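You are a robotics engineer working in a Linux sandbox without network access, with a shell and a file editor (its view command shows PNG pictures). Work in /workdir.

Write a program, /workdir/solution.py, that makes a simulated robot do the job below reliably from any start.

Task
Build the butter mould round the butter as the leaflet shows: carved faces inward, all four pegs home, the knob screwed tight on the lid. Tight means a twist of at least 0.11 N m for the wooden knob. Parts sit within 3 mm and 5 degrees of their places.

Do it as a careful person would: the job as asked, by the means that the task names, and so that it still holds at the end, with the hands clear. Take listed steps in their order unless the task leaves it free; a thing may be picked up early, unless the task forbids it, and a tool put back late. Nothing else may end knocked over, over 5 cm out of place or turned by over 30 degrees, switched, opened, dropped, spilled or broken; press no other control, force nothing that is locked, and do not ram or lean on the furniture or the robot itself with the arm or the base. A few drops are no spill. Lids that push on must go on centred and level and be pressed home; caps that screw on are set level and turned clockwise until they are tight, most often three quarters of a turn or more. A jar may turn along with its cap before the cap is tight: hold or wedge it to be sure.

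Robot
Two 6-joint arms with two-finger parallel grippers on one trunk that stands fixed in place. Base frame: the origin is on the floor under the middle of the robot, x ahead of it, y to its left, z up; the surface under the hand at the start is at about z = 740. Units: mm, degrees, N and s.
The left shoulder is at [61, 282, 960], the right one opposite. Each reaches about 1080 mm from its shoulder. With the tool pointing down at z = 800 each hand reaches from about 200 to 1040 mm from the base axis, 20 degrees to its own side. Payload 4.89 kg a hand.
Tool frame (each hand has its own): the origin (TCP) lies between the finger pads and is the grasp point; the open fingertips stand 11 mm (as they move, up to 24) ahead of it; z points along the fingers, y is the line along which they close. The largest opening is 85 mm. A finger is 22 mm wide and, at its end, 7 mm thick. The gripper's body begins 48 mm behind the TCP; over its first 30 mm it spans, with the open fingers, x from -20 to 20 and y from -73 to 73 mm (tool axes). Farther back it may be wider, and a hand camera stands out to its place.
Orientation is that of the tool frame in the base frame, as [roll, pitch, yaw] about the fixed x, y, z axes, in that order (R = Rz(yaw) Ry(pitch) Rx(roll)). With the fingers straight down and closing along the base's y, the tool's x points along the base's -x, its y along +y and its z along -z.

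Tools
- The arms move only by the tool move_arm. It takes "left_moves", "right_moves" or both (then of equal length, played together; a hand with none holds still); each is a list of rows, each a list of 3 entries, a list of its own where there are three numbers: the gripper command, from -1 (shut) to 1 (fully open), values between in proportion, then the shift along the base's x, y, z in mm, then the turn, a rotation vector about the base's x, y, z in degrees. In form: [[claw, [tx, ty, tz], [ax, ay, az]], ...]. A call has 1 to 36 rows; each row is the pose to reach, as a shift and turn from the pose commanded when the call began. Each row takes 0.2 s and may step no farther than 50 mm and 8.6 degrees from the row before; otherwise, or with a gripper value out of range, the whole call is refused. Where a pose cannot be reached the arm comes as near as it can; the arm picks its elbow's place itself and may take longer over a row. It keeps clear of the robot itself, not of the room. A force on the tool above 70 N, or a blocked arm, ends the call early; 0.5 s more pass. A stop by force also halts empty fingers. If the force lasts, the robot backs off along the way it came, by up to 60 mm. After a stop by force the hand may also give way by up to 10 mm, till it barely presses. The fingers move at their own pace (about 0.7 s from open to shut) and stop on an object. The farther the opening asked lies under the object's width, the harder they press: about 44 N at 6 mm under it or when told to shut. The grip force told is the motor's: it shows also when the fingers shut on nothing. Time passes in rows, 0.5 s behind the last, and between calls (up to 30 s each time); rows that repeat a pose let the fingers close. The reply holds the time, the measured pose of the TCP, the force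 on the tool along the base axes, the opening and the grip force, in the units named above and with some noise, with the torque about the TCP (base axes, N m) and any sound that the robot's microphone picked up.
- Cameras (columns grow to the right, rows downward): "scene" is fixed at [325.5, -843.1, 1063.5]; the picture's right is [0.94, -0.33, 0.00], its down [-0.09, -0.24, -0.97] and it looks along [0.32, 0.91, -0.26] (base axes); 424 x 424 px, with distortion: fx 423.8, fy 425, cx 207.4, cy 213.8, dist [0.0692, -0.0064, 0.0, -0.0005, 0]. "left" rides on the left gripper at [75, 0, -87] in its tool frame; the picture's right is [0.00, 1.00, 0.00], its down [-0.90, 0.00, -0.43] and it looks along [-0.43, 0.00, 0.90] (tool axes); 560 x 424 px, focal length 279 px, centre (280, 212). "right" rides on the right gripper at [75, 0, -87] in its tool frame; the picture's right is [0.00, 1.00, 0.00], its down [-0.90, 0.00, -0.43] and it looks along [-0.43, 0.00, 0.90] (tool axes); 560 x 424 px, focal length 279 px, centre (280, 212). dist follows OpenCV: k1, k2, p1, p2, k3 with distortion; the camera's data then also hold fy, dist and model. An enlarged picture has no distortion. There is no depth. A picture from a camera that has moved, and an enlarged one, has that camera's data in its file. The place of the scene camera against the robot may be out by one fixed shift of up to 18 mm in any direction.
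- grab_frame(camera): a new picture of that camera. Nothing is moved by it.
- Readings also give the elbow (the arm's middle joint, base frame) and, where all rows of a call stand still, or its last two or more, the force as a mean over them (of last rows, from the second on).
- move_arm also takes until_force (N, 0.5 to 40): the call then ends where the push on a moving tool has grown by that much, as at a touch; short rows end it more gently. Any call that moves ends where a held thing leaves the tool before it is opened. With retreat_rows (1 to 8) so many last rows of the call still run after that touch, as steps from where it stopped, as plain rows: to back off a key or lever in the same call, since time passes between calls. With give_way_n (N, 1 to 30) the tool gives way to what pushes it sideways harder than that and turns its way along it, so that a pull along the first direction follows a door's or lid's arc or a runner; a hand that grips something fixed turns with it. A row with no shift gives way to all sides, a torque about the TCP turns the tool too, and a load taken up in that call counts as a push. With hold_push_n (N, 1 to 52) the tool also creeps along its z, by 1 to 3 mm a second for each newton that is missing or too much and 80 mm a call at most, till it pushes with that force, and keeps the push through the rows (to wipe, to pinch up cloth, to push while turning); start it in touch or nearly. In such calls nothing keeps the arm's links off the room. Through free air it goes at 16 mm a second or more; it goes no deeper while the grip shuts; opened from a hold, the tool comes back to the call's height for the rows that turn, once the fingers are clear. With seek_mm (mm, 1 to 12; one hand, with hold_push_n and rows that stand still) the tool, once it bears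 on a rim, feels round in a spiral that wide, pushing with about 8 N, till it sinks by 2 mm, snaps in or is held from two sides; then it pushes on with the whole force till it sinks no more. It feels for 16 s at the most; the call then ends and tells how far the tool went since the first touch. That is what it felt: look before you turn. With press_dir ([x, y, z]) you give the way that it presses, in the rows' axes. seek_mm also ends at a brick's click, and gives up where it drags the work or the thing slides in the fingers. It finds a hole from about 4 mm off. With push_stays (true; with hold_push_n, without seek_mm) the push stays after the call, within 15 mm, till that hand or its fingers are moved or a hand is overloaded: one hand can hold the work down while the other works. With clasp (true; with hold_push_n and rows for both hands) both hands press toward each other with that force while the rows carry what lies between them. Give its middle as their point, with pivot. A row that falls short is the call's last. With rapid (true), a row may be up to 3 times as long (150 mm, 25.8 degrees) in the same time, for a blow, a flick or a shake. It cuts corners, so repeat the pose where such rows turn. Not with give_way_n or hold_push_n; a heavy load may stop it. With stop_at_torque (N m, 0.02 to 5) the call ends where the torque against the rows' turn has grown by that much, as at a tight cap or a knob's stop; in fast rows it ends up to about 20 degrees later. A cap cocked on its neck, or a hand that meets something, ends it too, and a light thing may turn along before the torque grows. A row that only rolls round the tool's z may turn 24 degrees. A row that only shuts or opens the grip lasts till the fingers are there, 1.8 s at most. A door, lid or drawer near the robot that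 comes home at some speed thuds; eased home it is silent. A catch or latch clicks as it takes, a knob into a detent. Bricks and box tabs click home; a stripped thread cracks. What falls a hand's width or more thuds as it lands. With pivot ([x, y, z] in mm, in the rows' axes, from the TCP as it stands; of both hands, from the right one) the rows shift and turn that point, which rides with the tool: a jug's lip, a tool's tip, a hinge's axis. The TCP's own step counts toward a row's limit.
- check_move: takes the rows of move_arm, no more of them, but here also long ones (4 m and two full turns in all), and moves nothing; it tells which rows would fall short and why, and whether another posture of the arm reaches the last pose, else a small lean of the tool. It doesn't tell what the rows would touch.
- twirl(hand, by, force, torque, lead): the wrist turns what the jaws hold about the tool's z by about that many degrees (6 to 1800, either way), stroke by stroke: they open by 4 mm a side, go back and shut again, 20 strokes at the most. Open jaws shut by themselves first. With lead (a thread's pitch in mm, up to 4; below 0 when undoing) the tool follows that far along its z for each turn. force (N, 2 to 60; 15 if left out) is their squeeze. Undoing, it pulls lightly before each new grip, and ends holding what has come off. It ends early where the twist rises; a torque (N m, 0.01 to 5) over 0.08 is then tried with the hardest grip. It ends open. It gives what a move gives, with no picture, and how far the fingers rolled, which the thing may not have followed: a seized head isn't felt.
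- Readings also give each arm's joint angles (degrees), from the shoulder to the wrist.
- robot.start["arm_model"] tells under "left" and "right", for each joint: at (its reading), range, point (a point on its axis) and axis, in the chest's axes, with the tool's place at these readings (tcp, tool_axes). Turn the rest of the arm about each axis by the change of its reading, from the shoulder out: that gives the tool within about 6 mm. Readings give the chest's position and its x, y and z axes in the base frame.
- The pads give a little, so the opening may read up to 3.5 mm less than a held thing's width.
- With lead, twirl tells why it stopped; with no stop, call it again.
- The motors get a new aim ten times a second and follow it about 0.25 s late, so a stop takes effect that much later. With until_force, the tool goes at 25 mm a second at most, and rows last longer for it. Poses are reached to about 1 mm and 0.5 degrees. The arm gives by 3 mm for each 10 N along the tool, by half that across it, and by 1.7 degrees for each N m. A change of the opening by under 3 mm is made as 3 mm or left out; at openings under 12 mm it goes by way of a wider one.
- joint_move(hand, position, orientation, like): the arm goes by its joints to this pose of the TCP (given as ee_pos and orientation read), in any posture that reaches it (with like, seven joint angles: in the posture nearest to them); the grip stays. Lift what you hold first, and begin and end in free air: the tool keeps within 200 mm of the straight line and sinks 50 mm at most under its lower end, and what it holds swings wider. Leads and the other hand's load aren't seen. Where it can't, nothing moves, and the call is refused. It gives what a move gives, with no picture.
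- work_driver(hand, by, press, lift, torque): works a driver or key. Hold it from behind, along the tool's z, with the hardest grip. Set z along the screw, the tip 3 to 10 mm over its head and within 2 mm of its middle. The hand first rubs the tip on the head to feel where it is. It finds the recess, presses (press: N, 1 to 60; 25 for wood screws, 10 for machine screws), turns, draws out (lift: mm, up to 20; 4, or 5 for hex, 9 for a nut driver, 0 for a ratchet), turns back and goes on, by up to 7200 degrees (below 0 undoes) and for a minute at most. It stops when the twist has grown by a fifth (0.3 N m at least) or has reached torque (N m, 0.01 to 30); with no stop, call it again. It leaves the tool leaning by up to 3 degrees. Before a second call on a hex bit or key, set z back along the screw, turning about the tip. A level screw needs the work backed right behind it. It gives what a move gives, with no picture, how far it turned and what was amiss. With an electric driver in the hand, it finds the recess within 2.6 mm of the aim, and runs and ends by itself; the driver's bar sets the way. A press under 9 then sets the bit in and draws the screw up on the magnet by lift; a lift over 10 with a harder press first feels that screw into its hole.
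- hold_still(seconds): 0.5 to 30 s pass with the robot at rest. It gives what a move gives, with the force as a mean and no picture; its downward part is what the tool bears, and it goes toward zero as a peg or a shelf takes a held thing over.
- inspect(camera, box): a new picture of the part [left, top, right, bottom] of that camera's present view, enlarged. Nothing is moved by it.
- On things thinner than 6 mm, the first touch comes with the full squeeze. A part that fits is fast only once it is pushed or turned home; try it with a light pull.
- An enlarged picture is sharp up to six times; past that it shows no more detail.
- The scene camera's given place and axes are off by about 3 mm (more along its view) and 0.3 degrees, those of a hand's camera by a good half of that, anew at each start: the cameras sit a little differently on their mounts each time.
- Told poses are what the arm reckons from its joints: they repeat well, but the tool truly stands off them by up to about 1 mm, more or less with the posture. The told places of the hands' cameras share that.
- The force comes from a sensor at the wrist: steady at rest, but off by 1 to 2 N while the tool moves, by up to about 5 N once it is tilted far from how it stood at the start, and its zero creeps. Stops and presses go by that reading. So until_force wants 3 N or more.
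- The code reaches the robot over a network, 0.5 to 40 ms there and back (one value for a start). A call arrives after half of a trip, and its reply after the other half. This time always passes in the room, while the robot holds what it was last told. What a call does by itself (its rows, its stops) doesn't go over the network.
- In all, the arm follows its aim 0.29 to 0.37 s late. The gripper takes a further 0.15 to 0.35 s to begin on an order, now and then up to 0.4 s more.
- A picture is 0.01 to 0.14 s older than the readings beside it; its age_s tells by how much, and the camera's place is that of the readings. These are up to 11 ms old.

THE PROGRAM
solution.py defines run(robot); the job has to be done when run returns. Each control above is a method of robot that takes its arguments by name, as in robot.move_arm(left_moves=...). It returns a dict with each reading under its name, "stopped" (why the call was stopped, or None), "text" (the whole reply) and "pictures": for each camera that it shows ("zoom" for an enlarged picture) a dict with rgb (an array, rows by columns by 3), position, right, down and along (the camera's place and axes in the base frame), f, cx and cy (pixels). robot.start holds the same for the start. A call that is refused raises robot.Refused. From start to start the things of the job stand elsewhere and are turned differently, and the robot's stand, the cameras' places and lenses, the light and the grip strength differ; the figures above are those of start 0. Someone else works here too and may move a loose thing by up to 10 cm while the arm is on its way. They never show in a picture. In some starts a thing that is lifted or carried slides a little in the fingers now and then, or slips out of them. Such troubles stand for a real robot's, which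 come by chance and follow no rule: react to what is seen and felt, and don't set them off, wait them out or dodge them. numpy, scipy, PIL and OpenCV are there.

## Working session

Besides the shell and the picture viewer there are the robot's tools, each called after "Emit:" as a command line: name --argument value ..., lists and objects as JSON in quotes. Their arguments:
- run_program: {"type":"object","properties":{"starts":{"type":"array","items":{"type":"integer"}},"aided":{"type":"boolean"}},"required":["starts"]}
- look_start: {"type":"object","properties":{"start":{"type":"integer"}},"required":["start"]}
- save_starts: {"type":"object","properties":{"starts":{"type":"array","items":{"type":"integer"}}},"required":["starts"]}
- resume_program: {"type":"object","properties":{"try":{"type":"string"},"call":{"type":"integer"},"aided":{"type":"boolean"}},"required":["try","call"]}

Start 0 reads:
t: 0.0
left_ee_pos: [558.8, 290.8, 1078.0]
left_orientation: [-180.0, 0.0, 179.9]
left_force: [0.0, 0.0, 0.0]
left_wrist_torque: [0.0, 0.0, 0.0]
left_grip_width: 85.2
left_finger_force: 0.0
left_joint angles: [-0.6, 1.5, 0.0, 98.1, 99.5, 90.0, -0.6]
left_elbow: [71.2, 412.9, 1385.0]
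right_ee_pos: [617.6, -328.5, 1043.1]
right_orientation: [-180.0, 0.0, -180.0]
right_force: [0.0, 0.0, 0.0]
right_wrist_torque: [0.0, 0.0, 0.0]
right_grip_width: 85.2
right_finger_force: 0.0
right_joint angles: [-4.4, 9.3, 0.0, 94.6, 103.9, 90.0, -4.4]
right_elbow: [128.9, -417.9, 1379.1]
chest position: [-0.2, 0.0, 960.0]
chest axes: [[1.0, -0.0004, 0.0], [0.0004, 1.0, 0.0], [0.0, 0.0, 1.0]]
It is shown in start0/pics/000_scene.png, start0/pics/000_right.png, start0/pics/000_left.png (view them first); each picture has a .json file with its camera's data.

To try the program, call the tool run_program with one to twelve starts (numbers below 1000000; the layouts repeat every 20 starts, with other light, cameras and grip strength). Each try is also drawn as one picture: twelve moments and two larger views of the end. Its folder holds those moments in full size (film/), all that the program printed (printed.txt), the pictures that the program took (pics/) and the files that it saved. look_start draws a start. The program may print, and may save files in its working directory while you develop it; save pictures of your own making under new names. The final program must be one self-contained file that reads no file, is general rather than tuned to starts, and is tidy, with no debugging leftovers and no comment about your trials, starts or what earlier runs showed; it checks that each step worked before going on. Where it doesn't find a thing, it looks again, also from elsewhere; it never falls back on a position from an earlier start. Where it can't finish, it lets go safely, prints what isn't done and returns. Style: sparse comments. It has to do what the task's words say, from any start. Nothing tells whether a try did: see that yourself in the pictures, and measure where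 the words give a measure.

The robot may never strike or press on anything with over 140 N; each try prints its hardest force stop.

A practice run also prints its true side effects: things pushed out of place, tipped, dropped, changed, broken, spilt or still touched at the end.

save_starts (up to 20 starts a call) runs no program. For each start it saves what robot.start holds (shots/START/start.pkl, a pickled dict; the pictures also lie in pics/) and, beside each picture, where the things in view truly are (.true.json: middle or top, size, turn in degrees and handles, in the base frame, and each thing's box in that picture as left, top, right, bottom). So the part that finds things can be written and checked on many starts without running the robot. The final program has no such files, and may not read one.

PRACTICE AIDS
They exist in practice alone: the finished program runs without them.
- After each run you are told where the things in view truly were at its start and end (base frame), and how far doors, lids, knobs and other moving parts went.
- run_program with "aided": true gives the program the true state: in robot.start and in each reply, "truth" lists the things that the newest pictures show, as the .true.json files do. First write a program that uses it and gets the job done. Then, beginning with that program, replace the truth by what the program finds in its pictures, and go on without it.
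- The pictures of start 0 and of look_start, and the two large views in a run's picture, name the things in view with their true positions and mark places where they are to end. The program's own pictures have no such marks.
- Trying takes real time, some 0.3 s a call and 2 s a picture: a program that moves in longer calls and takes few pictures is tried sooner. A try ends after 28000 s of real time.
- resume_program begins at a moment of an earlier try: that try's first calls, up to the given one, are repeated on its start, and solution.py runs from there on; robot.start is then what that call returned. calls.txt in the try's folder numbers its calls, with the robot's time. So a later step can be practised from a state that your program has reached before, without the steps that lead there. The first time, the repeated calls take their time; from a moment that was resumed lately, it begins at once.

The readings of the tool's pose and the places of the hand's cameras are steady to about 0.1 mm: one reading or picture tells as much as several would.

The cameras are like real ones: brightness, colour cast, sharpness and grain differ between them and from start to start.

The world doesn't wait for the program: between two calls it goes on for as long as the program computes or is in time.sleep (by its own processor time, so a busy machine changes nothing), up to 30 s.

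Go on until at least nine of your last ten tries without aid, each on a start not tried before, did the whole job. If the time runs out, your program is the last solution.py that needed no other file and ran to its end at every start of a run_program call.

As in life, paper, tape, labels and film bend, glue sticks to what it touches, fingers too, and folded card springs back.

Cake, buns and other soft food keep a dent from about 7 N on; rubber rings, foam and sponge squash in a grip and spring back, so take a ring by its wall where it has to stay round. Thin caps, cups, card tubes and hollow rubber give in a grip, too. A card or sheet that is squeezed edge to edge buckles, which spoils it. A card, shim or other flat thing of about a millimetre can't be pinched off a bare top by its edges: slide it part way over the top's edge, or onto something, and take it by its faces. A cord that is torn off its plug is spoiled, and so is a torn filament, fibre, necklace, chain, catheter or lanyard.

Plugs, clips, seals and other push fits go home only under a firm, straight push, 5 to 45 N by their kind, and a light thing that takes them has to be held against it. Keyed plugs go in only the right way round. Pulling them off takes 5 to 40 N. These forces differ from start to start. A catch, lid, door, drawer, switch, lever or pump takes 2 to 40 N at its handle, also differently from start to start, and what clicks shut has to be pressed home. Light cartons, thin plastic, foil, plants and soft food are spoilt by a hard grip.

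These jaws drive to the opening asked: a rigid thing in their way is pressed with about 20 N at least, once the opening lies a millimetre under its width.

```bash
cd /workdir; ls -laR . | head -50; cat start0/pics/*.json; nproc; python3 -V; pip list 2>/dev/null
```

```text
.:
total 16
drwxr-xr-x  4 agent agent 4096 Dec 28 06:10 .
drwxr-xr-x 22 root  root  4096 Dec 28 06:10 ..
drwxr-xr-x  2 agent agent 4096 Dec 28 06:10 pics
drwxr-xr-x  3 agent agent 4096 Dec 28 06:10 start0

./pics:
total 8
drwxr-xr-x 2 agent agent 4096 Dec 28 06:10 .
drwxr-xr-x 4 agent agent 4096 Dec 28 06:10 ..

./start0:
total 12
drwxr-xr-x 3 agent agent 4096 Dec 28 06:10 .
drwxr-xr-x 4 agent agent 4096 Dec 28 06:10 ..
drwxr-xr-x 2 agent agent 4096 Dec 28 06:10 pics

./start0/pics:
total 968
drwxr-xr-x 2 agent agent   4096 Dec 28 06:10 .
drwxr-xr-x 3 agent agent   4096 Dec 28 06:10 ..
-rw-r--r-- 1 agent agent    195 Jan  1  1970 000_left.json
-rw-r--r-- 1 agent agent 305212 Jan  1  1970 000_left.png
-rw-r--r-- 1 agent agent    196 Jan  1  1970 000_right.json
-rw-r--r-- 1 agent agent 379378 Jan  1  1970 000_right.png
-rw-r--r-- 1 agent agent    271 Jan  1  1970 000_scene.json
-rw-r--r-- 1 agent agent 280200 Jan  1  1970 000_scene.png
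{"position": [483.8, 290.4, 1165.2], "right": [0.0006, 1.0, -0.0011], "down": [0.9026, -0.0001, 0.4304], "along": [0.4304, -0.0012, -0.9026], "f": 278.8, "cx": 280.0, "cy": 212.0, "age_s": 0.097}{"position": [542.4, -328.5, 1131.2], "right": [-0.0006, 1.0, -0.0004], "down": [0.9024, 0.0007, 0.4309], "along": [0.4309, -0.0001, -0.9024], "f": 278.8, "cx": 280.0, "cy": 212.0, "age_s": 0.097}{"position": [325.5, -843.1, 1063.5], "right": [0.9435, -0.3313, 0.0], "down": [-0.0857, -0.244, -0.966], "along": [0.3201, 0.9114, -0.2586], "f": 423.8, "cx": 207.4, "cy": 213.8, "fy": 425.0, "dist": [0.0692, -0.0064, 0.0, -0.0005, 0], "model": "radial", "age_s": 0.104}2
Python 3.13.15
```

View /workdir/start0/pics/000_scene.png

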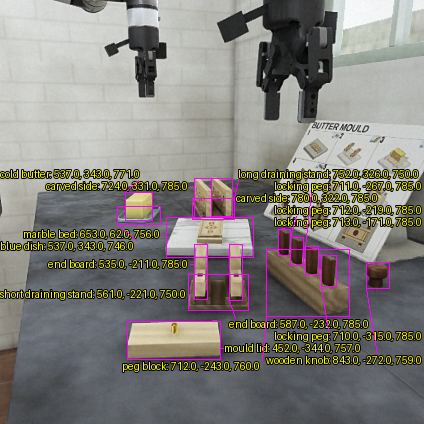

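View /workdir/start0/pics/000_right.png

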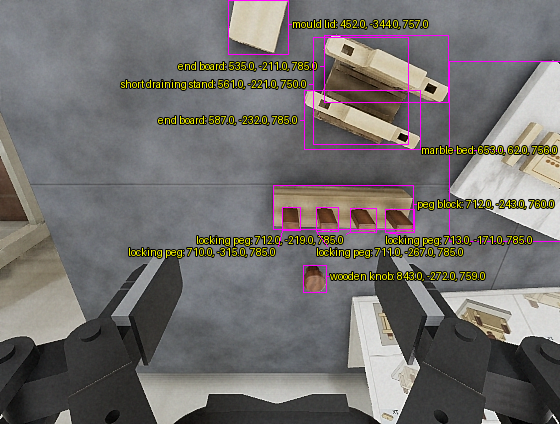

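View /workdir/start0/pics/000_left.png

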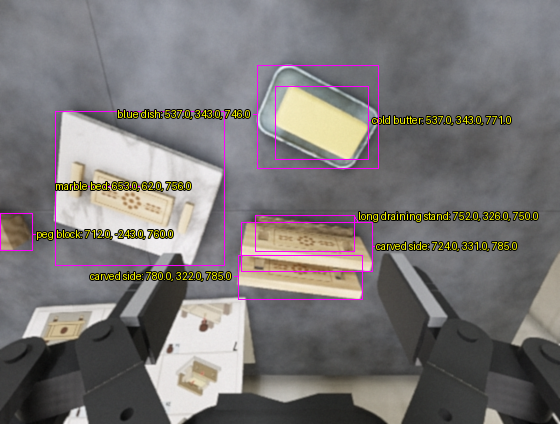

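Emit:
save_starts --starts '[0,1,2,3,4,5,6,7,8,9,10,11,12,13,14,15,16,17,18,19]'

```text
shots/0: start.pkl, pics/000_scene.true.json, pics/000_right.true.json, pics/000_left.true.json
shots/1: start.pkl, pics/000_scene.true.json, pics/000_right.true.json, pics/000_left.true.json
shots/2: start.pkl, pics/000_scene.true.json, pics/000_right.true.json, pics/000_left.true.json
shots/3: start.pkl, pics/000_scene.true.json, pics/000_right.true.json, pics/000_left.true.json
shots/4: start.pkl, pics/000_scene.true.json, pics/000_right.true.json, pics/000_left.true.json
shots/5: start.pkl, pics/000_scene.true.json, pics/000_right.true.json, pics/000_left.true.json
shots/6: start.pkl, pics/000_scene.true.json, pics/000_right.true.json, pics/000_left.true.json
shots/7: start.pkl, pics/000_scene.true.json, pics/000_right.true.json, pics/000_left.true.json
shots/8: start.pkl, pics/000_scene.true.json, pics/000_right.true.json, pics/000_left.true.json
shots/9: start.pkl, pics/000_scene.true.json, pics/000_right.true.json, pics/000_left.true.json
shots/10: start.pkl, pics/000_scene.true.json, pics/000_right.true.json, pics/000_left.true.json
shots/11: start.pkl, pics/000_scene.true.json, pics/000_right.true.json, pics/000_left.true.json
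shots/12: start.pkl, pics/000_scene.true.json, pics/000_right.true.json, pics/000_left.true.json
shots/13: start.pkl, pics/000_scene.true.json, pics/000_right.true.json, pics/000_left.true.json
shots/14: start.pkl, pics/000_scene.true.json, pics/000_right.true.json, pics/000_left.true.json
shots/15: start.pkl, pics/000_scene.true.json, pics/000_right.true.json, pics/000_left.true.json
shots/16: start.pkl, pics/000_scene.true.json, pics/000_right.true.json, pics/000_left.true.json
shots/17: start.pkl, pics/000_scene.true.json, pics/000_right.true.json, pics/000_left.true.json
shots/18: start.pkl, pics/000_scene.true.json, pics/000_right.true.json, pics/000_left.true.json
shots/19: start.pkl, pics/000_scene.true.json, pics/000_right.true.json, pics/000_left.true.json
```

```bash
cd /workdir; ls -R shots | head -30; cat shots/0/pics/*scene*.true.json; python3 -c "
import pickle
d=pickle.load(open('shots/0/start.pkl','rb'))
for k,v in d.items():
    if k!='pictures': print(k,v)
"; python3 -c "import cv2,scipy,numpy;print(cv2.__version__,scipy.__version__,numpy.__version__)"; python3 -c "import matplotlib"; python3 -c "import torch";python3 -c "import sklearn"; which gcc g++ cc; free -g
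```

```text
shots:
0
1
10
11
12
13
14
15
16
17
18
19
2
3
4
5
6
7
8
9

shots/0:
pics
start.pkl

shots/0/pics:
000_left.json
000_left.png
000_left.true.json
{"time_s": 0.0, "things": [{"name": "marble bed", "centre": [653.0, 62.0, 756.0], "size": [230.0, 184.0, 32.0], "yaw": 68.0, "tilt": 0, "foot_top_z": [740.0, 772.0], "box": [166, 217, 253, 257]}, {"name": "end board", "centre": [535.0, -211.0, 785.0], "size": [16.0, 142.0, 75.0], "yaw": -21.0, "tilt": 0, "foot_top_z": [748.0, 823.0], "box": [194, 244, 207, 299]}, {"name": "carved side", "centre": [724.0, 331.0, 785.0], "size": [196.0, 16.0, 75.0], "yaw": -99.0, "tilt": 0, "foot_top_z": [748.0, 823.0], "box": [194, 178, 211, 217]}, {"name": "end board", "centre": [587.0, -232.0, 785.0], "size": [16.0, 142.0, 75.0], "yaw": -21.0, "tilt": 0, "foot_top_z": [748.0, 823.0], "box": [229, 244, 242, 300]}, {"name": "carved side", "centre": [780.0, 322.0, 785.0], "size": [196.0, 16.0, 75.0], "yaw": -99.0, "tilt": 0, "foot_top_z": [748.0, 823.0], "box": [211, 178, 232, 216]}, {"name": "locking peg", "centre": [713.0, -171.0, 785.0], "size": [22.0, 11.0, 77.0], "yaw": -91.0, "tilt": 0, "foot_top_z": [747.0, 824.0], "box": [278, 229, 290, 255]}, {"name": "locking peg", "centre": [712.0, -219.0, 785.0], "size": [22.0, 11.0, 77.0], "yaw": -91.0, "tilt": 0, "foot_top_z": [747.0, 824.0], "box": [290, 237, 303, 265]}, {"name": "locking peg", "centre": [711.0, -267.0, 785.0], "size": [22.0, 11.0, 77.0], "yaw": -91.0, "tilt": 0, "foot_top_z": [747.0, 824.0], "box": [305, 246, 318, 274]}, {"name": "locking peg", "centre": [710.0, -315.0, 785.0], "size": [22.0, 11.0, 77.0], "yaw": -91.0, "tilt": 0, "foot_top_z": [747.0, 824.0], "box": [321, 255, 336, 286]}, {"name": "cold butter", "centre": [537.0, 343.0, 771.0], "size": [113.0, 51.0, 55.0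], "yaw": -115.0, "tilt": 0, "foot_top_z": [744.0, 799.0], "box": [125, 192, 152, 220]}, {"name": "mould lid", "centre": [452.0, -344.0, 757.0], "size": [118.0, 54.0, 34.0], "yaw": -17.0, "tilt": 0, "foot_top_z": [740.0, 774.0], "box": [127, 321, 220, 359]}, {"name": "wooden knob", "centre": [843.0, -272.0, 759.0], "size": [36.0, 35.0, 38.0], "yaw": -132.0, "tilt": 0, "foot_top_z": [740.0, 778.0], "box": [366, 262, 389, 288]}, {"name": "peg block", "centre": [712.0, -243.0, 760.0], "size": [190.0, 48.0, 40.0], "yaw": -91.0, "tilt": 0, "foot_top_z": [740.0, 780.0], "box": [266, 249, 349, 316]}, {"name": "short draining stand", "centre": [561.0, -221.0, 750.0], "size": [100.0, 96.0, 20.0], "yaw": -111.0, "tilt": 0, "foot_top_z": [740.0, 760.0], "box": [188, 274, 248, 310]}, {"name": "blue dish", "centre": [537.0, 343.0, 746.0], "size": [160.0, 95.0, 12.0], "yaw": -115.0, "tilt": 0, "foot_top_z": [740.0, 752.0], "box": [117, 206, 160, 224]}, {"name": "long draining stand", "centre": [752.0, 326.0, 750.0], "size": [170.0, 96.0, 20.0], "yaw": -99.0, "tilt": 0, "foot_top_z": [740.0, 760.0], "box": [192, 198, 234, 219]}]}stopped None
text t: 0.0
left_ee_pos: [558.8, 290.8, 1078.0]
left_orientation: [-180.0, 0.0, 179.9]
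left_force: [0.0, 0.0, 0.0]
left_wrist_torque: [0.0, 0.0, 0.0]
left_grip_width: 85.2
left_finger_force: 0.0
left_joint angles: [-0.6, 1.5, 0.0, 98.1, 99.5, 90.0, -0.6]
left_elbow: [71.2, 412.9, 1385.0]
right_ee_pos: [617.6, -328.5, 1043.1]
right_orientation: [-180.0, 0.0, -180.0]
right_force: [0.0, 0.0, 0.0]
right_wrist_torque: [0.0, 0.0, 0.0]
right_grip_width: 85.2
right_finger_force: 0.0
right_joint angles: [-4.4, 9.3, 0.0, 94.6, 103.9, 90.0, -4.4]
right_elbow: [128.9, -417.9, 1379.1]
chest position: [-0.2, 0.0, 960.0]
chest axes: [[1.0, -0.0004, 0.0], [0.0004, 1.0, 0.0], [0.0, 0.0, 1.0]]
t 0.0
left_ee_pos [558.8, 290.8, 1078.0]
left_orientation [-180.0, 0.0, 179.9]
left_force [0.0, 0.0, 0.0]
left_wrist_torque [0.0, 0.0, 0.0]
left_grip_width 85.2
left_finger_force 0.0
left_joint angles [-0.6, 1.5, 0.0, 98.1, 99.5, 90.0, -0.6]
left_elbow [71.2, 412.9, 1385.0]
right_ee_pos [617.6, -328.5, 1043.1]
right_orientation [-180.0, 0.0, -180.0]
right_force [0.0, 0.0, 0.0]
right_wrist_torque [0.0, 0.0, 0.0]
right_grip_width 85.2
right_finger_force 0.0
right_joint angles [-4.4, 9.3, 0.0, 94.6, 103.9, 90.0, -4.4]
right_elbow [128.9, -417.9, 1379.1]
chest position [-0.2, 0.0, 960.0]
chest axes [[1.0, -0.0004, 0.0], [0.0004, 1.0, 0.0], [0.0, 0.0, 1.0]]
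arm_model {'left': {'at': [-0.58, 1.45, 0.0, 98.06, 99.5, 89.98, -0.62], 'range': [[-170.0, 170.0], [-95.0, 112.0], [0.0, 0.0], [2.0, 164.0], [-66.0, 273.0], [-170.0, 170.0], [-175.0, 175.0]], 'point': [[60.0, 420.0, 0.0], [61.4, 282.0, 0.0], [61.4, 282.0, 0.0], [70.8, 413.1, 424.9], [457.4, 417.0, 360.1], [458.7, 290.0, 360.1], [558.7, 291.0, 260.0]], 'axis': [[0.0, 0.0, -1.0], [-0.0102, 0.9999, 0.0], [0.0, 0.0, 0.0], [-0.0102, 0.9999, 0.0], [0.0102, -0.9999, 0.0], [0.9999, 0.0102, -0.0003], [0.0003, 0.0003, 1.0]], 'slides': [False, False, False, False, False, False, False], 'tcp': [558.6, 291.0, 118.0], 'tool_axes': [[-1.0, 0.0007, 0.0003], [0.0007, 1.0, -0.0003], [-0.0003, -0.0003, -1.0]]}, 'right': {'at': [-4.37, 9.3, 0.0, 94.62, 103.93, 89.99, -4.38], 'range': [[-170.0, 170.0], [-95.0, 112.0], [0.0, 0.0], [2.0, 164.0], [-66.0, 273.0], [-170.0, 170.0], [-175.0, 175.0]], 'point': [[60.0, -420.0, 0.0], [70.5, -282.4, 0.0], [70.5, -282.4, 0.0], [129.0, -418.3, 419.4], [508.4, -447.3, 325.1], [518.1, -320.7, 325.1], [617.8, -328.3, 225.1]], 'axis': [[0.0, 0.0, 1.0], [0.0763, 0.9971, 0.0], [0.0, 0.0, 0.0], [0.0763, 0.9971, 0.0], [-0.0763, -0.9971, 0.0], [-0.9971, 0.0763, -0.0001], [0.0001, 0.0001, -1.0]], 'slides': [False, False, False, False, False, False, False], 'tcp': [617.8, -328.3, 83.1], 'tool_axes': [[-1.0, 0.0, -0.0001], [0.0, 1.0, 0.0001], [0.0001, 0.0001, -1.0]]}}
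4.12.0 1.16.1 2.3.5
               total        used        free      shared  buff/cache   available
Mem:               3           0           3           0           0           3
Swap:              0           0           0Traceback (most recent call last):
  File "<string>", line 1, in <module>
    import matplotlib
ModuleNotFoundError: No module named 'matplotlib'
Traceback (most recent call last):
  File "<string>", line 1, in <module>
    import torch
ModuleNotFoundError: No module named 'torch'
Traceback (most recent call last):
  File "<string>", line 1, in <module>
    import sklearn
ModuleNotFoundError: No module named 'sklearn'
which: no gcc in (/usr/local/sbin:/usr/local/bin:/usr/sbin:/usr/bin:/sbin:/bin)
which: no g++ in (/usr/local/sbin:/usr/local/bin:/usr/sbin:/usr/bin:/sbin:/bin)
which: no cc in (/usr/local/sbin:/usr/local/bin:/usr/sbin:/usr/bin:/sbin:/bin)
```

```bash
cd /workdir; mkdir -p tmp; cat > tmp/dump.py <<'E'
import json,glob,pickle,numpy as np,cv2
for s in range(20):
    th={}
    for c in ['scene','left','right']:
        for t in json.load(open(f'shots/{s}/pics/000_{c}.true.json'))['things']:
            th[(t['name'],tuple(t['centre']))]=t
    d=pickle.load(open(f'shots/{s}/start.pkl','rb'))
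    print('==',s,d['left_ee_pos'],d['right_ee_pos'],d['chest position'],d['chest axes'][0],d['pictures']['scene']['position'])
    for k in sorted(th):
        t=th[k];print('  ',t['name'],t['centre'],t['size'],t['yaw'],t['foot_top_z'],[x for x in t if x not in('name','centre','size','yaw','tilt','foot_top_z','box')])
E
python3 tmp/dump.py > tmp/dump.txt; head -90 tmp/dump.txt; grep == tmp/dump.txt
python3 - <<'E'
import pickle,numpy as np,cv2
ims=[pickle.load(open(f'/workdir/shots/{s}/start.pkl','rb'))['pictures']['scene']['rgb'] for s in range(20)]
print([i.shape for i in ims])
ims=[cv2.resize(i,(424,424)) for i in ims]
m=np.vstack([np.hstack(ims[r*4:r*4+4]) for r in range(3)])
cv2.imwrite('/workdir/tmp/m0.png',m[...,::-1])
m=np.vstack([np.hstack(ims[r*4:r*4+4]) for r in range(3,5)])
cv2.imwrite('/workdir/tmp/m1.png',m[...,::-1])
E
```

```text
== 0 [558.8, 290.8, 1078.0] [617.6, -328.5, 1043.1] [-0.2, 0.0, 960.0] [1.0, -0.0004, 0.0] [ 325.5 -843.1 1063.5]
   blue dish [537.0, 343.0, 746.0] [160.0, 95.0, 12.0] -115.0 [740.0, 752.0] []
   carved side [724.0, 331.0, 785.0] [196.0, 16.0, 75.0] -99.0 [748.0, 823.0] []
   carved side [780.0, 322.0, 785.0] [196.0, 16.0, 75.0] -99.0 [748.0, 823.0] []
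   cold butter [537.0, 343.0, 771.0] [113.0, 51.0, 55.0] -115.0 [744.0, 799.0] []
   end board [535.0, -211.0, 785.0] [16.0, 142.0, 75.0] -21.0 [748.0, 823.0] []
   end board [587.0, -232.0, 785.0] [16.0, 142.0, 75.0] -21.0 [748.0, 823.0] []
   locking peg [710.0, -315.0, 785.0] [22.0, 11.0, 77.0] -91.0 [747.0, 824.0] []
   locking peg [711.0, -267.0, 785.0] [22.0, 11.0, 77.0] -91.0 [747.0, 824.0] []
   locking peg [712.0, -219.0, 785.0] [22.0, 11.0, 77.0] -91.0 [747.0, 824.0] []
   locking peg [713.0, -171.0, 785.0] [22.0, 11.0, 77.0] -91.0 [747.0, 824.0] []
   long draining stand [752.0, 326.0, 750.0] [170.0, 96.0, 20.0] -99.0 [740.0, 760.0] []
   marble bed [653.0, 62.0, 756.0] [230.0, 184.0, 32.0] 68.0 [740.0, 772.0] []
   mould lid [452.0, -344.0, 757.0] [118.0, 54.0, 34.0] -17.0 [740.0, 774.0] []
   peg block [712.0, -243.0, 760.0] [190.0, 48.0, 40.0] -91.0 [740.0, 780.0] []
   short draining stand [561.0, -221.0, 750.0] [100.0, 96.0, 20.0] -111.0 [740.0, 760.0] []
   wooden knob [843.0, -272.0, 759.0] [36.0, 35.0, 38.0] -132.0 [740.0, 778.0] []
== 1 [604.3, 216.8, 1052.1] [611.5, -279.6, 1016.9] [0.1, 0.1, 960.0] [1.0, -0.0004, 0.0] [ 173.5  781.6 1270.5]
   carved side [622.0, 318.0, 785.0] [196.0, 16.0, 75.0] -103.0 [748.0, 823.0] []
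   carved side [676.0, 305.0, 785.0] [196.0, 16.0, 75.0] -103.0 [748.0, 823.0] []
   cold butter [440.0, 276.0, 771.0] [113.0, 51.0, 55.0] -107.0 [744.0, 799.0] []
   end board [442.0, -235.0, 785.0] [16.0, 142.0, 75.0] -26.0 [748.0, 823.0] []
   end board [493.0, -259.0, 785.0] [16.0, 142.0, 75.0] -26.0 [748.0, 823.0] []
   leaflet [855.0, 113.0, 873.0] [420.0, 193.0, 265.0] -95.0 [740.0, 1005.0] []
   locking peg [650.0, -338.0, 785.0] [22.0, 11.0, 77.0] -98.0 [747.0, 824.0] []
   locking peg [657.0, -290.0, 785.0] [22.0, 11.0, 77.0] -98.0 [747.0, 824.0] []
   locking peg [663.0, -243.0, 785.0] [22.0, 11.0, 77.0] -98.0 [747.0, 824.0] []
   locking peg [669.0, -195.0, 785.0] [22.0, 11.0, 77.0] -98.0 [747.0, 824.0] []
   long draining stand [649.0, 311.0, 750.0] [170.0, 96.0, 20.0] -103.0 [740.0, 760.0] []
   marble bed [517.0, 21.0, 756.0] [230.0, 184.0, 32.0] -31.0 [740.0, 772.0] []
   mould lid [523.0, -446.0, 757.0] [118.0, 54.0, 34.0] 9.0 [740.0, 774.0] []
   peg block [660.0, -266.0, 760.0] [190.0, 48.0, 40.0] -98.0 [740.0, 780.0] []
   short draining stand [467.0, -247.0, 750.0] [100.0, 96.0, 20.0] -116.0 [740.0, 760.0] []
   wooden knob [745.0, -230.0, 759.0] [36.0, 35.0, 38.0] 72.0 [740.0, 778.0] []
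== 2 [528.0, 188.6, 1043.0] [617.7, -361.5, 1026.3] [-0.1, -0.1, 960.0] [1.0, -0.0004, 0.0] [ 172.8  691.2 1239.5]
   blue dish [616.0, 227.0, 746.0] [160.0, 95.0, 12.0] -96.0 [740.0, 752.0] []
   carved side [718.0, 310.0, 785.0] [196.0, 16.0, 75.0] -96.0 [748.0, 823.0] []
   carved side [774.0, 304.0, 785.0] [196.0, 16.0, 75.0] -96.0 [748.0, 823.0] []
   cold butter [616.0, 227.0, 771.0] [113.0, 51.0, 55.0] -96.0 [744.0, 799.0] []
   end board [614.0, -246.0, 785.0] [16.0, 142.0, 75.0] -23.0 [748.0, 823.0] []
   end board [666.0, -267.0, 785.0] [16.0, 142.0, 75.0] -23.0 [748.0, 823.0] []
   locking peg [809.0, -280.0, 785.0] [22.0, 11.0, 77.0] -90.0 [747.0, 824.0] []
   locking peg [809.0, -232.0, 785.0] [22.0, 11.0, 77.0] -90.0 [747.0, 824.0] []
   locking peg [810.0, -184.0, 785.0] [22.0, 11.0, 77.0] -90.0 [747.0, 824.0] []
   locking peg [810.0, -136.0, 785.0] [22.0, 11.0, 77.0] -90.0 [747.0, 824.0] []
   long draining stand [746.0, 307.0, 750.0] [170.0, 96.0, 20.0] -96.0 [740.0, 760.0] []
   marble bed [726.0, 20.0, 756.0] [230.0, 184.0, 32.0] 172.0 [740.0, 772.0] []
   mould lid [841.0, -431.0, 757.0] [118.0, 54.0, 34.0] 90.0 [740.0, 774.0] []
   peg block [810.0, -208.0, 760.0] [190.0, 48.0, 40.0] -90.0 [740.0, 780.0] []
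   short draining stand [640.0, -256.0, 750.0] [100.0, 96.0, 20.0] -113.0 [740.0, 760.0] []
   wooden knob [663.0, -479.0, 759.0] [36.0, 35.0, 38.0] 74.0 [740.0, 778.0] []
== 3 [592.2, 145.3, 995.8] [362.2, -646.4, 1017.1] [0.1, -0.1, 960.1] [1.0, -0.0004, 0.0] [ 261.9  758.8 1305.8]
   blue dish [561.0, 194.0, 746.0] [160.0, 95.0, 12.0] -88.0 [740.0, 752.0] []
   carved side [694.0, 296.0, 785.0] [196.0, 16.0, 75.0] -79.0 [748.0, 823.0] []
   carved side [749.0, 307.0, 785.0] [196.0, 16.0, 75.0] -79.0 [748.0, 823.0] []
   cold butter [561.0, 194.0, 771.0] [113.0, 51.0, 55.0] -88.0 [744.0, 799.0] []
   end board [638.0, -227.0, 785.0] [16.0, 142.0, 75.0] -17.0 [748.0, 823.0] []
   end board [691.0, -243.0, 785.0] [16.0, 142.0, 75.0] -17.0 [748.0, 823.0] []
   leaflet [931.0, -6.0, 873.0] [420.0, 193.0, 265.0] -83.0 [740.0, 1005.0] []
   locking peg [765.0, -323.0, 785.0] [22.0, 11.0, 77.0] -90.0 [747.0, 824.0] []
   locking peg [765.0, -275.0, 785.0] [22.0, 11.0, 77.0] -90.0 [747.0, 824.0] []
   locking peg [766.0, -227.0, 785.0] [22.0, 11.0, 77.0] -90.0 [747.0, 824.0] []
   locking peg [766.0, -179.0, 785.0] [22.0, 11.0, 77.0] -90.0 [747.0, 824.0] []
   long draining stand [722.0, 302.0, 750.0] [170.0, 96.0, 20.0] -79.0 [740.0, 760.0] []
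   marble bed [602.0, -17.0, 756.0] [230.0, 184.0, 32.0] 11.0 [740.0, 772.0] []
   mould lid [542.0, -242.0, 757.0] [118.0, 54.0, 34.0] 71.0 [740.0, 774.0] []
   wooden knob [566.0, -412.0, 759.0] [36.0, 35.0, 38.0] -86.0 [740.0, 778.0] []
== 4 [536.9, 161.9, 1076.4] [549.4, -275.9, 1002.3] [0.2, 0.1, 960.0] [1.0, -0.0004, 0.0] [ 203.2 -980.6 1081.1]
   blue dish [409.0, 250.0, 746.0] [160.0, 95.0, 12.0] -78.0 [740.0, 752.0] []
   carved side [598.0, 272.0, 785.0] [196.0, 16.0, 75.0] -110.0 [748.0, 823.0] []
   carved side [651.0, 254.0, 785.0] [196.0, 16.0, 75.0] -110.0 [748.0, 823.0] []
   cold butter [409.0, 250.0, 771.0] [113.0, 51.0, 55.0] -78.0 [744.0, 799.0] []
   end board [442.0, -236.0, 785.0] [16.0, 142.0, 75.0] 0.0 [748.0, 823.0] []
   end board [498.0, -236.0, 785.0] [16.0, 142.0, 75.0] 0.0 [748.0, 823.0] []
   locking peg [706.0, -183.0, 785.0] [22.0, 11.0, 77.0] -88.0 [747.0, 824.0] []
   locking peg [707.0, -231.0, 785.0] [22.0, 11.0, 77.0] -88.0 [747.0, 824.0] []
   locking peg [708.0, -279.0, 785.0] [22.0, 11.0, 77.0] -88.0 [747.0, 824.0] []
   locking peg [710.0, -327.0, 785.0] [22.0, 11.0, 77.0] -88.0 [747.0, 824.0] []
   long draining stand [625.0, 263.0, 750.0] [170.0, 96.0, 20.0] -110.0 [740.0, 760.0] []
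   marble bed [553.0, 5.0, 756.0] [230.0, 184.0, 32.0] -29.0 [740.0, 772.0] []
   mould lid [551.0, -387.0, 757.0] [118.0, 54.0, 34.0] -11.0 [740.0, 774.0] []
   peg block [708.0, -255.0, 760.0] [190.0, 48.0, 40.0] -88.0 [740.0, 780.0] []
   short draining stand [470.0, -236.0, 750.0] [100.0, 96.0, 20.0] -90.0 [740.0, 760.0] []
   wooden knob [757.0, -484.0, 759.0] [36.0, 35.0, 38.0] 177.0 [740.0, 778.0] []
== 5 [718.7, 318.6, 1015.1] [641.7, -153.9, 1008.5] [0.1, 0.1, 960.0] [1.0, -0.0004, 0.0] [ 247.5 -711.2 1148.4]
   blue dish [628.0, 381.0, 746.0] [160.0, 95.0, 12.0] -88.0 [740.0, 752.0] []
   carved side [728.0, 417.0, 785.0] [196.0, 16.0, 75.0] -86.0 [748.0, 823.0] []
   carved side [784.0, 421.0, 785.0] [196.0, 16.0, 75.0] -86.0 [748.0, 823.0] []
   cold butter [628.0, 381.0, 771.0] [113.0, 51.0, 55.0] -88.0 [744.0, 799.0] []
   end board [532.0, -132.0, 785.0] [16.0, 142.0, 75.0] -12.0 [748.0, 823.0] []
== 0 [558.8, 290.8, 1078.0] [617.6, -328.5, 1043.1] [-0.2, 0.0, 960.0] [1.0, -0.0004, 0.0] [ 325.5 -843.1 1063.5]
== 1 [604.3, 216.8, 1052.1] [611.5, -279.6, 1016.9] [0.1, 0.1, 960.0] [1.0, -0.0004, 0.0] [ 173.5  781.6 1270.5]
== 2 [528.0, 188.6, 1043.0] [617.7, -361.5, 1026.3] [-0.1, -0.1, 960.0] [1.0, -0.0004, 0.0] [ 172.8  691.2 1239.5]
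== 3 [592.2, 145.3, 995.8] [362.2, -646.4, 1017.1] [0.1, -0.1, 960.1] [1.0, -0.0004, 0.0] [ 261.9  758.8 1305.8]
== 4 [536.9, 161.9, 1076.4] [549.4, -275.9, 1002.3] [0.2, 0.1, 960.0] [1.0, -0.0004, 0.0] [ 203.2 -980.6 1081.1]
== 5 [718.7, 318.6, 1015.1] [641.7, -153.9, 1008.5] [0.1, 0.1, 960.0] [1.0, -0.0004, 0.0] [ 247.5 -711.2 1148.4]
== 6 [706.8, 311.0, 1027.4] [628.6, -286.2, 997.5] [-0.0, 0.1, 960.0] [1.0, -0.0004, 0.0] [ 630.1 -965.4 1066. ]
== 7 [550.7, 101.6, 1078.8] [616.7, -449.4, 1017.9] [0.0, 0.1, 960.0] [1.0, -0.0004, 0.0] [ 237.8 -973.3 1201.6]
== 8 [652.2, 197.1, 995.1] [583.0, -260.8, 999.4] [-0.0, 0.0, 959.9] [1.0, -0.0004, 0.0] [ 370.2 -799.  1163.6]
== 9 [684.1, 263.2, 992.7] [552.9, -221.0, 1032.5] [0.0, 0.0, 960.1] [1.0, -0.0004, 0.0] [ 120.4 -814.5 1299.7]
== 10 [549.2, 110.4, 1023.0] [563.6, -409.9, 995.3] [-0.0, 0.1, 960.0] [1.0, 0.0, 0.0] [ -235.5 -1090.6  1411.8]
== 11 [550.8, 105.5, 1035.6] [630.9, -476.2, 1083.8] [0.2, -0.0, 959.8] [1.0, -0.0004, 0.0] [ 213.  -933.3 1165.4]
== 12 [555.8, 72.5, 1054.7] [574.2, -392.0, 1027.0] [-0.2, 0.0, 959.8] [1.0, 0.0, 0.0] [ 308.8  733.8 1178.2]
== 13 [559.7, 27.1, 1041.2] [482.0, -387.8, 1074.9] [-0.2, -0.0, 960.0] [1.0, -0.0004, 0.0] [  11.7 -852.3 1152.6]
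== 14 [550.4, 241.8, 1031.6] [553.4, -305.9, 1043.9] [0.1, 0.2, 960.0] [1.0, 0.0, 0.0] [  59.3 -797.4 1253. ]
== 15 [539.0, 153.3, 1079.4] [618.7, -313.2, 1026.2] [0.2, 0.1, 960.1] [1.0, -0.0004, 0.0] [  -55.2 -1185.6  1387. ]
== 16 [568.1, 228.7, 1020.5] [700.7, -340.8, 1051.0] [0.1, -0.1, 960.2] [1.0, -0.0004, 0.0] [  83.2  677.3 1192.2]
== 17 [611.5, 274.7, 1024.0] [514.7, -314.8, 1043.4] [0.0, 0.1, 959.9] [1.0, 0.0, 0.0] [  -7.7 -760.5 1170.4]
== 18 [623.4, 236.1, 1039.6] [542.7, -241.2, 1041.8] [-0.1, -0.0, 960.0] [1.0, -0.0004, 0.0] [ 201.3  692.  1253.2]
== 19 [653.9, 189.4, 1001.7] [646.6, -372.7, 987.2] [0.0, -0.1, 960.1] [1.0, 0.0, 0.0] [ 261.3  795.9 1078.1]
[(424, 424, 3), (424, 424, 3), (424, 424, 3), (424, 424, 3), (424, 424, 3), (424, 424, 3), (424, 424, 3), (424, 424, 3), (424, 424, 3), (424, 424, 3), (424, 424, 3), (424, 424, 3), (424, 424, 3), (424, 424, 3), (424, 424, 3), (424, 424, 3), (424, 424, 3), (424, 424, 3), (424, 424, 3), (424, 424, 3)]
```

View /workdir/tmp/m0.png

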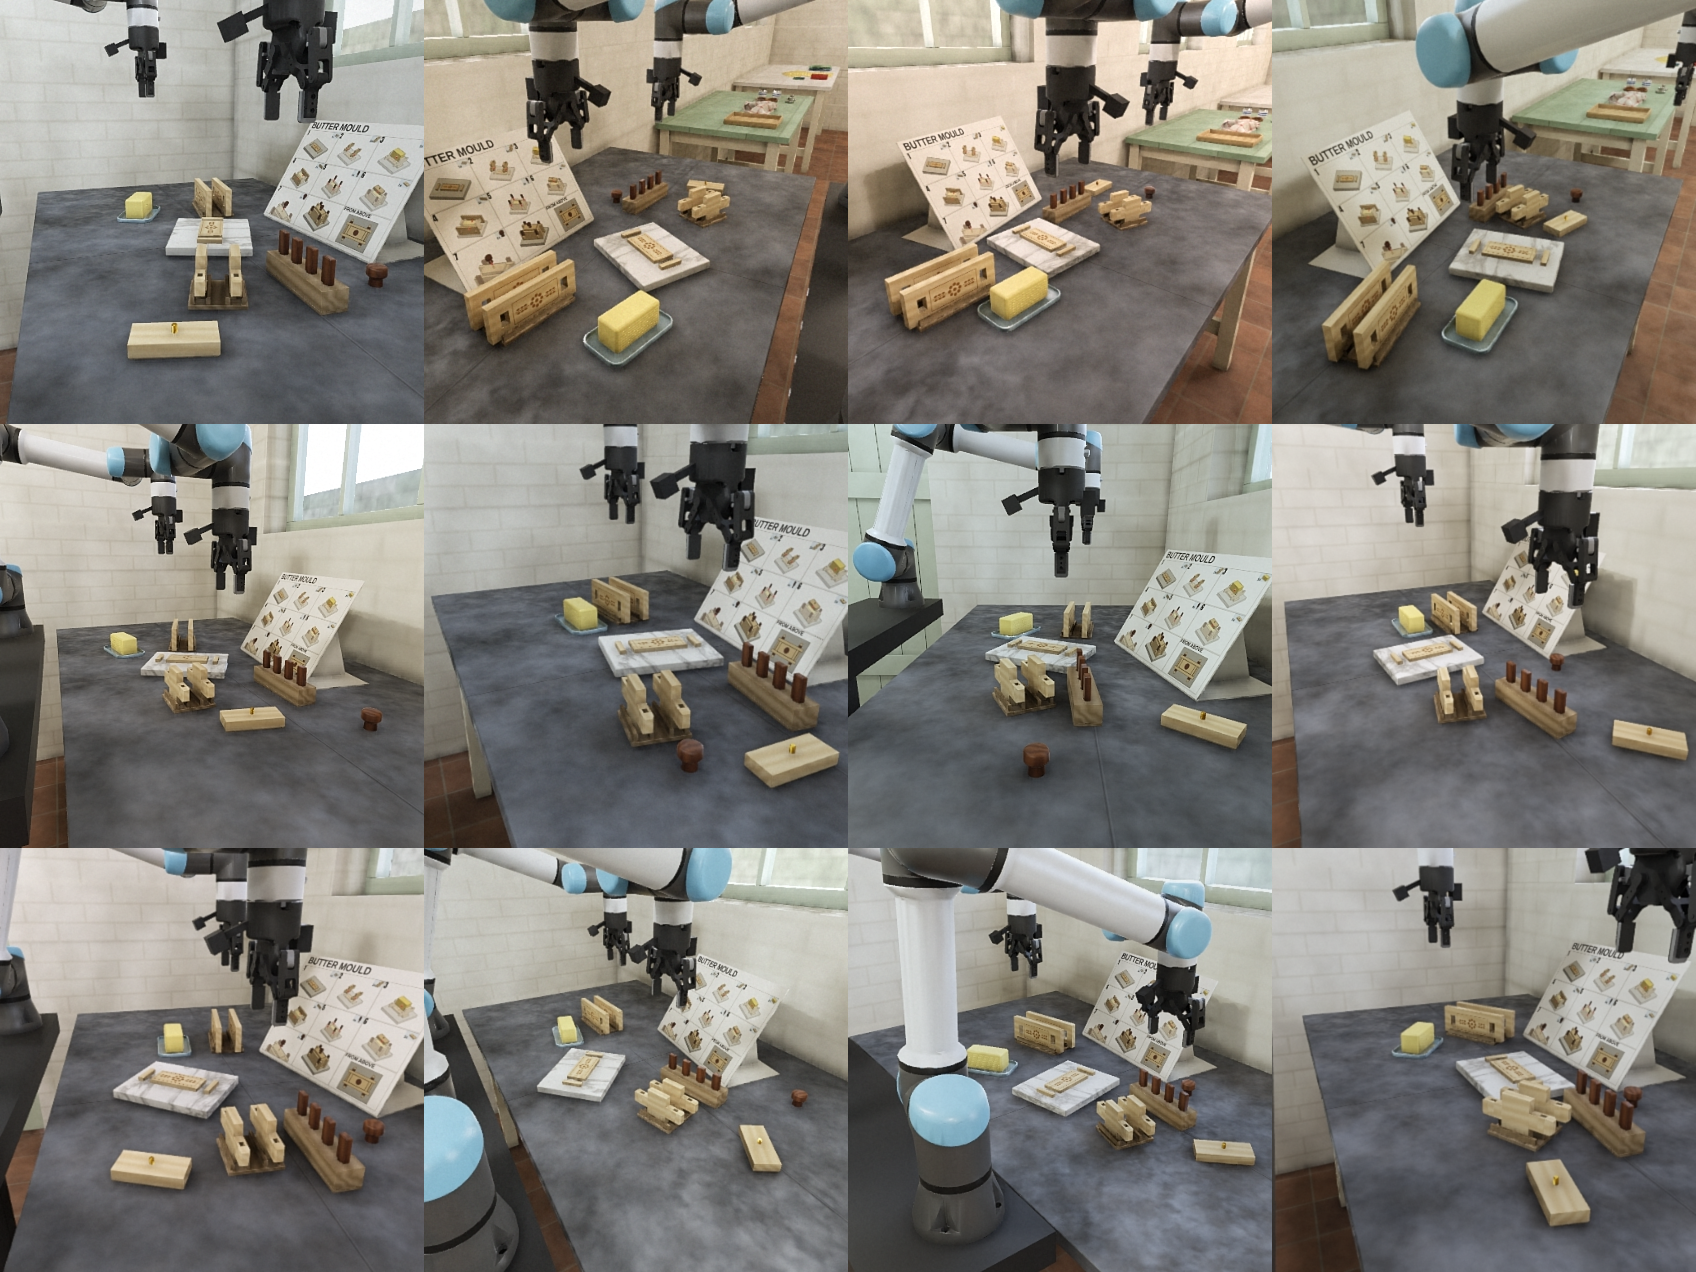

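```bash
cd /workdir; cat > tmp/lib0.py <<'E'
import numpy as np, cv2, json, pickle
from scipy.spatial.transform import Rotation as Rot
def Rof(rpy): return Rot.from_euler('xyz',rpy,degrees=True).as_matrix()
def Rz(a): return Rot.from_euler('z',a,degrees=True).as_matrix()
def Ry(a): return Rot.from_euler('y',a,degrees=True).as_matrix()
def Rx(a): return Rot.from_euler('x',a,degrees=True).as_matrix()
DOWN=np.diag([-1.,1,-1])
class Arm:
    def __init__(s,robot,h):
        s.r=robot;s.h=h;s.last=robot.start
        s.p=np.array(robot.start[h+'_ee_pos'],float);s.R=Rof(robot.start[h+'_orientation']);s.g=1.0
    def go(s,p=None,R=None,g=None,step=40,ast=8,hold=0,**kw):
        p=s.p if p is None else np.array(p,float);R=s.R if R is None else R
        if g is not None:s.g=g
        while True:
            d=p-s.p;rv=Rot.from_matrix(R@s.R.T).as_rotvec(degrees=True)
            n=max(1,int(np.ceil(max(np.linalg.norm(d)/step,np.linalg.norm(rv)/ast))))
            m=min(n,36-hold)
            rows=[[s.g,list(d*(i+1)/n),list(rv*(i+1)/n)] for i in range(m)]
            rows+= [rows[-1]]*hold
            s.last=s.r.move_arm(**{s.h+'_moves':rows},**kw)
            s.p=s.p+d*m/n;s.R=Rot.from_rotvec(rv*m/n,degrees=True).as_matrix()@s.R
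            if s.last['stopped']:
                s.p=np.array(s.last[s.h+'_ee_pos'],float);s.R=Rof(s.last[s.h+'_orientation']);break
            if m==n:break
        return s.last
E
cat tmp/lib0.py > solution.py; cat >> solution.py <<'E'
def run(robot):
    L=Arm(robot,'left');R=Arm(robot,'right')
    print(robot.start.get('truth'))
    r=R.go([500,-450,1050]); print(r['text']); print(r.keys(), r['pictures'].keys())
    r=L.go([600,113,1080],Ry(-25)@DOWN); print(r['text'])
    r=robot.grab_frame(camera='left')
    cv2.imwrite('leaf.png',r['pictures']['left']['rgb'][...,::-1])
    r=L.go([600,113,1030],Ry(-80)@DOWN); print(r['text'])
    r=robot.grab_frame(camera='left')
    cv2.imwrite('leaf2.png',r['pictures']['left']['rgb'][...,::-1])
    r=robot.inspect(camera='left',box=[100,0,460,300]); print(r['text'],{k:v for k,v in r['pictures']['zoom'].items() if k!='rgb'},r['pictures']['zoom']['rgb'].shape)
    r=robot.inspect(camera='scene',box=[0,100,200,300])
E
```

```text
(no output)
```

Emit:
run_program --starts '[1]' --aided true

```text
start 1: the program ran to its end; ended at 5 s after 7 calls; force stops 0; side effects: none; picture: runs/002_start1/film.png
truly, at the start (base frame, mm): marble bed middle [517.0, 21.0, 756.0], turned -31.0 degrees; end board middle [442.0, -235.0, 785.0], turned -26.0 degrees; carved side middle [622.0, 318.0, 785.0], turned -103.0 degrees; end board middle [493.0, -259.0, 785.0], turned -26.0 degrees; carved side middle [676.0, 305.0, 785.0], turned -103.0 degrees; locking peg middle [669.0, -195.0, 785.0], turned -98.0 degrees; locking peg middle [663.0, -243.0, 785.0], turned -98.0 degrees; locking peg middle [657.0, -290.0, 785.0], turned -98.0 degrees; locking peg middle [650.0, -338.0, 785.0], turned -98.0 degrees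; cold butter middle [440.0, 276.0, 771.0], turned -107.0 degrees; mould lid middle [523.0, -446.0, 757.0], turned 9.0 degrees; wooden knob middle [745.0, -230.0, 759.0], turned 72.0 degrees; peg block middle [660.0, -266.0, 760.0], turned -98.0 degrees; short draining stand middle [467.0, -247.0, 750.0], turned -116.0 degrees; long draining stand middle [649.0, 311.0, 750.0], turned -103.0 degrees; leaflet middle [855.0, 113.0, 873.0], turned -95.0 degrees
truly, at the end (base frame, mm): marble bed middle [517.0, 21.0, 756.0], turned -31.0 degrees; end board middle [442.0, -235.0, 785.0], turned -26.0 degrees; carved side middle [622.0, 318.0, 785.0], turned -103.0 degrees; end board middle [493.0, -259.0, 785.0], turned -26.0 degrees; carved side middle [676.0, 305.0, 785.0], turned -103.0 degrees; locking peg middle [669.0, -195.0, 785.0], turned -98.0 degrees; locking peg middle [663.0, -243.0, 785.0], turned -98.0 degrees; locking peg middle [657.0, -290.0, 785.0], turned -98.0 degrees; locking peg middle [650.0, -338.0, 785.0], turned -98.0 degrees; cold butter middle [440.0, 276.0, 771.0], turned -107.0 degrees; mould lid middle [523.0, -446.0, 757.0], turned 9.0 degrees; wooden knob middle [745.0, -230.0, 759.0], turned 72.0 degrees; leaflet middle [855.0, 113.0, 873.0], turned -95.0 degrees; long draining stand middle [649.0, 311.0, 750.0], turned -103.0 degrees; short draining stand middle [467.0, -247.0, 750.0], turned -116.0 degrees; blue dish middle [440.0, 276.0, 746.0], turned -107.0 degrees
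: [-21.7, -8.5, 0.0, 111.5, 103.1, 89.8, -21.6]
right_elbow: [4.2, -389.9, 1380.1]
right joints allow a turn about the tool's z of: [190.0, -150.0]
chest position: [0.1, 0.1, 960.0]
chest axes: [[1.0, -0.0001, 0.0], [0.0001, 1.0, 0.0], [0.0, 0.0, 1.0]]
dict_keys(['stopped', 'text', 't', 'left_ee_pos', 'left_orientation', 'left_force', 'left_wrist_torque', 'left_grip_width', 'left_finger_force', 'left_joint angles', 'left_elbow', 'right_ee_pos', 'right_orientation', 'right_force', 'right_wrist_torque', 'right_grip_width', 'right_finger_force', 'right_joint angles', 'right_elbow', "right joints allow a turn about the tool's z of", 'chest position', 'chest axes', 'truth', 'pictures']) dict_keys([])
t: 3.3
left_ee_pos: [599.6, 113.1, 1080.2]
left_orientation: [-179.9, 24.7, -179.9]
left_force: [-0.1, -1.0, 0.3]
left_wrist_torque: [0.08, 0.04, 0.09]
left_grip_width: 85.3
left_finger_force: 0.0
left_joint angles: [20.5, 7.2, 0.0, 100.7, 131.3, 98.4, 18.8]
left_elbow: [108.0, 395.1, 1382.1]
right_ee_pos: [500.1, -449.6, 1050.3]
right_orientation: [180.0, 0.0, 179.9]
right_force: [0.3, 0.2, -0.6]
right_wrist_torque: [-0.02, 0.02, 0.0]
right_grip_width: 85.3
right_finger_force: 0.1
right_joint angles: [-21.5, -8.4, 0.0, 111.4, 103.0, 90.0, -21.4]
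right_elbow: [5.1, -391.0, 1380.0]
left joints allow a turn about the tool's z of: [190.0, -150.0]
chest position: [-0.0, 0.1, 960.0]
chest axes: [[1.0, 0.0, 0.0], [0.0, 1.0, 0.0], [0.0, 0.0, 1.0]]
t: 5.3
left_ee_pos: [599.4, 112.6, 1030.5]
left_orientation: [179.6, 79.9, 179.5]
left_force: [-1.6, -2.5, -1.0]
left_wrist_torque: [-0.05, -0.12, 0.4]
left_grip_width: 85.3
left_finger_force: 0.1
left_joint angles: [27.3, 30.4, 0.0, 123.3, 232.4, 116.7, 5.1]
left_elbow: [247.9, 315.1, 1326.0]
right_ee_pos: [500.1, -449.9, 1050.3]
right_orientation: [180.0, 0.0, 179.9]
right_force: [0.5, 0.0, 0.1]
right_wrist_torque: [0.02, 0.07, 0.0]
right_grip_width: 85.3
right_finger_force: 0.1
right_joint angles: [-21.5, -8.4, 0.0, 111.4, 103.1, 90.0, -21.5]
right_elbow: [5.1, -391.0, 1380.0]
left joints allow a turn about the tool's z of: [180.0, -170.0]
chest position: [0.1, 0.0, 960.0]
chest axes: [[1.0, 0.0, 0.0], [0.0, 1.0, 0.0001], [0.0, -0.0001, 1.0]]
1.41 times; it has an f, cx and cy of its own {'position': array([500.3, 113.3, 971.6]), 'right': array([0.0024, 1.    , 0.002 ]), 'down': array([-0.2645, -0.0013,  0.9644]), 'along': array([ 0.9644, -0.0028,  0.2645]), 'f': 394.1, 'cx': 280.0, 'cy': 299.6, 'age_s': 0.126} (424, 560, 3)
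```

```bash
cd /workdir; ls -R runs; cat runs/002_start1/calls.txt
```

```text
runs:
002_start1

runs/002_start1:
calls.txt
film
film.png
leaf.png
leaf2.png
pics
printed.txt
solution.py

runs/002_start1/film:
00_0s.png
01_0s.png
02_0s.png
03_5s.png
04_5s.png
05_5s.png
06_5s.png
07_5s.png
08_5s.png
09_5s.png
10_5s.png
11_5s.png

runs/002_start1/pics:
000_left.json
000_left.png
000_right.json
000_right.png
000_scene.json
000_scene.png
003_left.json
003_left.png
006_left.json
006_left.png
007_zoom.json
007_zoom.png
008_zoom.json
008_zoom.png
1 1.9 s move_arm
2 3.3 s move_arm
3 3.3 s grab_frame
4 5.3 s move_arm
5 5.3 s grab_frame
6 5.3 s inspect
7 5.4 s inspect
```

View /workdir/runs/002_start1/leaf2.png

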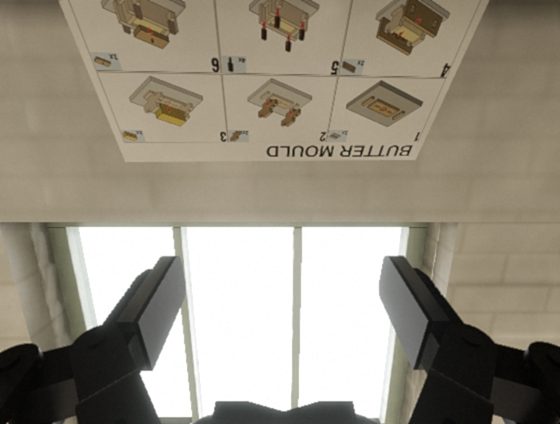

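View /workdir/runs/002_start1/leaf.png

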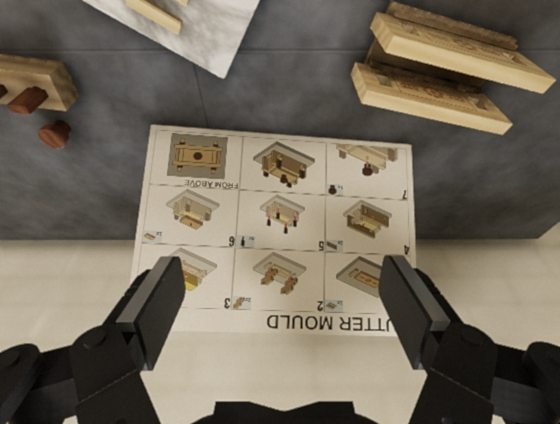

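```bash
cd /workdir; cat tmp/lib0.py > solution.py; cat >> solution.py <<'E'
def proj(pic,P):
    d=np.array(P,float)-pic['position'];z=d@pic['along']
    return np.array([pic['cx']+pic['f']*(d@pic['right'])/z,pic['cy']+pic['f']*(d@pic['down'])/z])
def zoom(robot,cam,name,box):
    r=robot.inspect(camera=cam,box=[int(b) for b in box]);p=r['pictures']['zoom']
    cv2.imwrite(name+'.png',p['rgb'][::-1,::-1,::-1]);pickle.dump(p,open(name+'.pkl','wb'));print(name,r['text'],p['rgb'].shape)
def run(robot):
    L=Arm(robot,'left');R=Arm(robot,'right')
    r=R.go([500,-450,1050])
    r=L.go([680,120,1060],Ry(-40)@DOWN)
    r=robot.grab_frame(camera='left');pic=r['pictures']['left']
    cv2.imwrite('leaf.png',pic['rgb'][...,::-1])
    # leaflet plane
    c=np.array([855,113,873.]);u=Rz(-95)@[1,0,0];n=Rz(-95)@[0,1,0]
    up=np.array([0,0,0.866])+0.5*n
    for i in range(3):
        for j in range(3):
            P=c-20*n+u*(j-1)*133+up*((1-i)*90-15)
            q=proj(pic,P);print(q)
            zoom(robot,'left',f'p{i}{j}',[max(0,q[0]-75),max(0,q[1]-57),min(560,q[0]+75),min(424,q[1]+57)])
E
```

```text
(no output)
```

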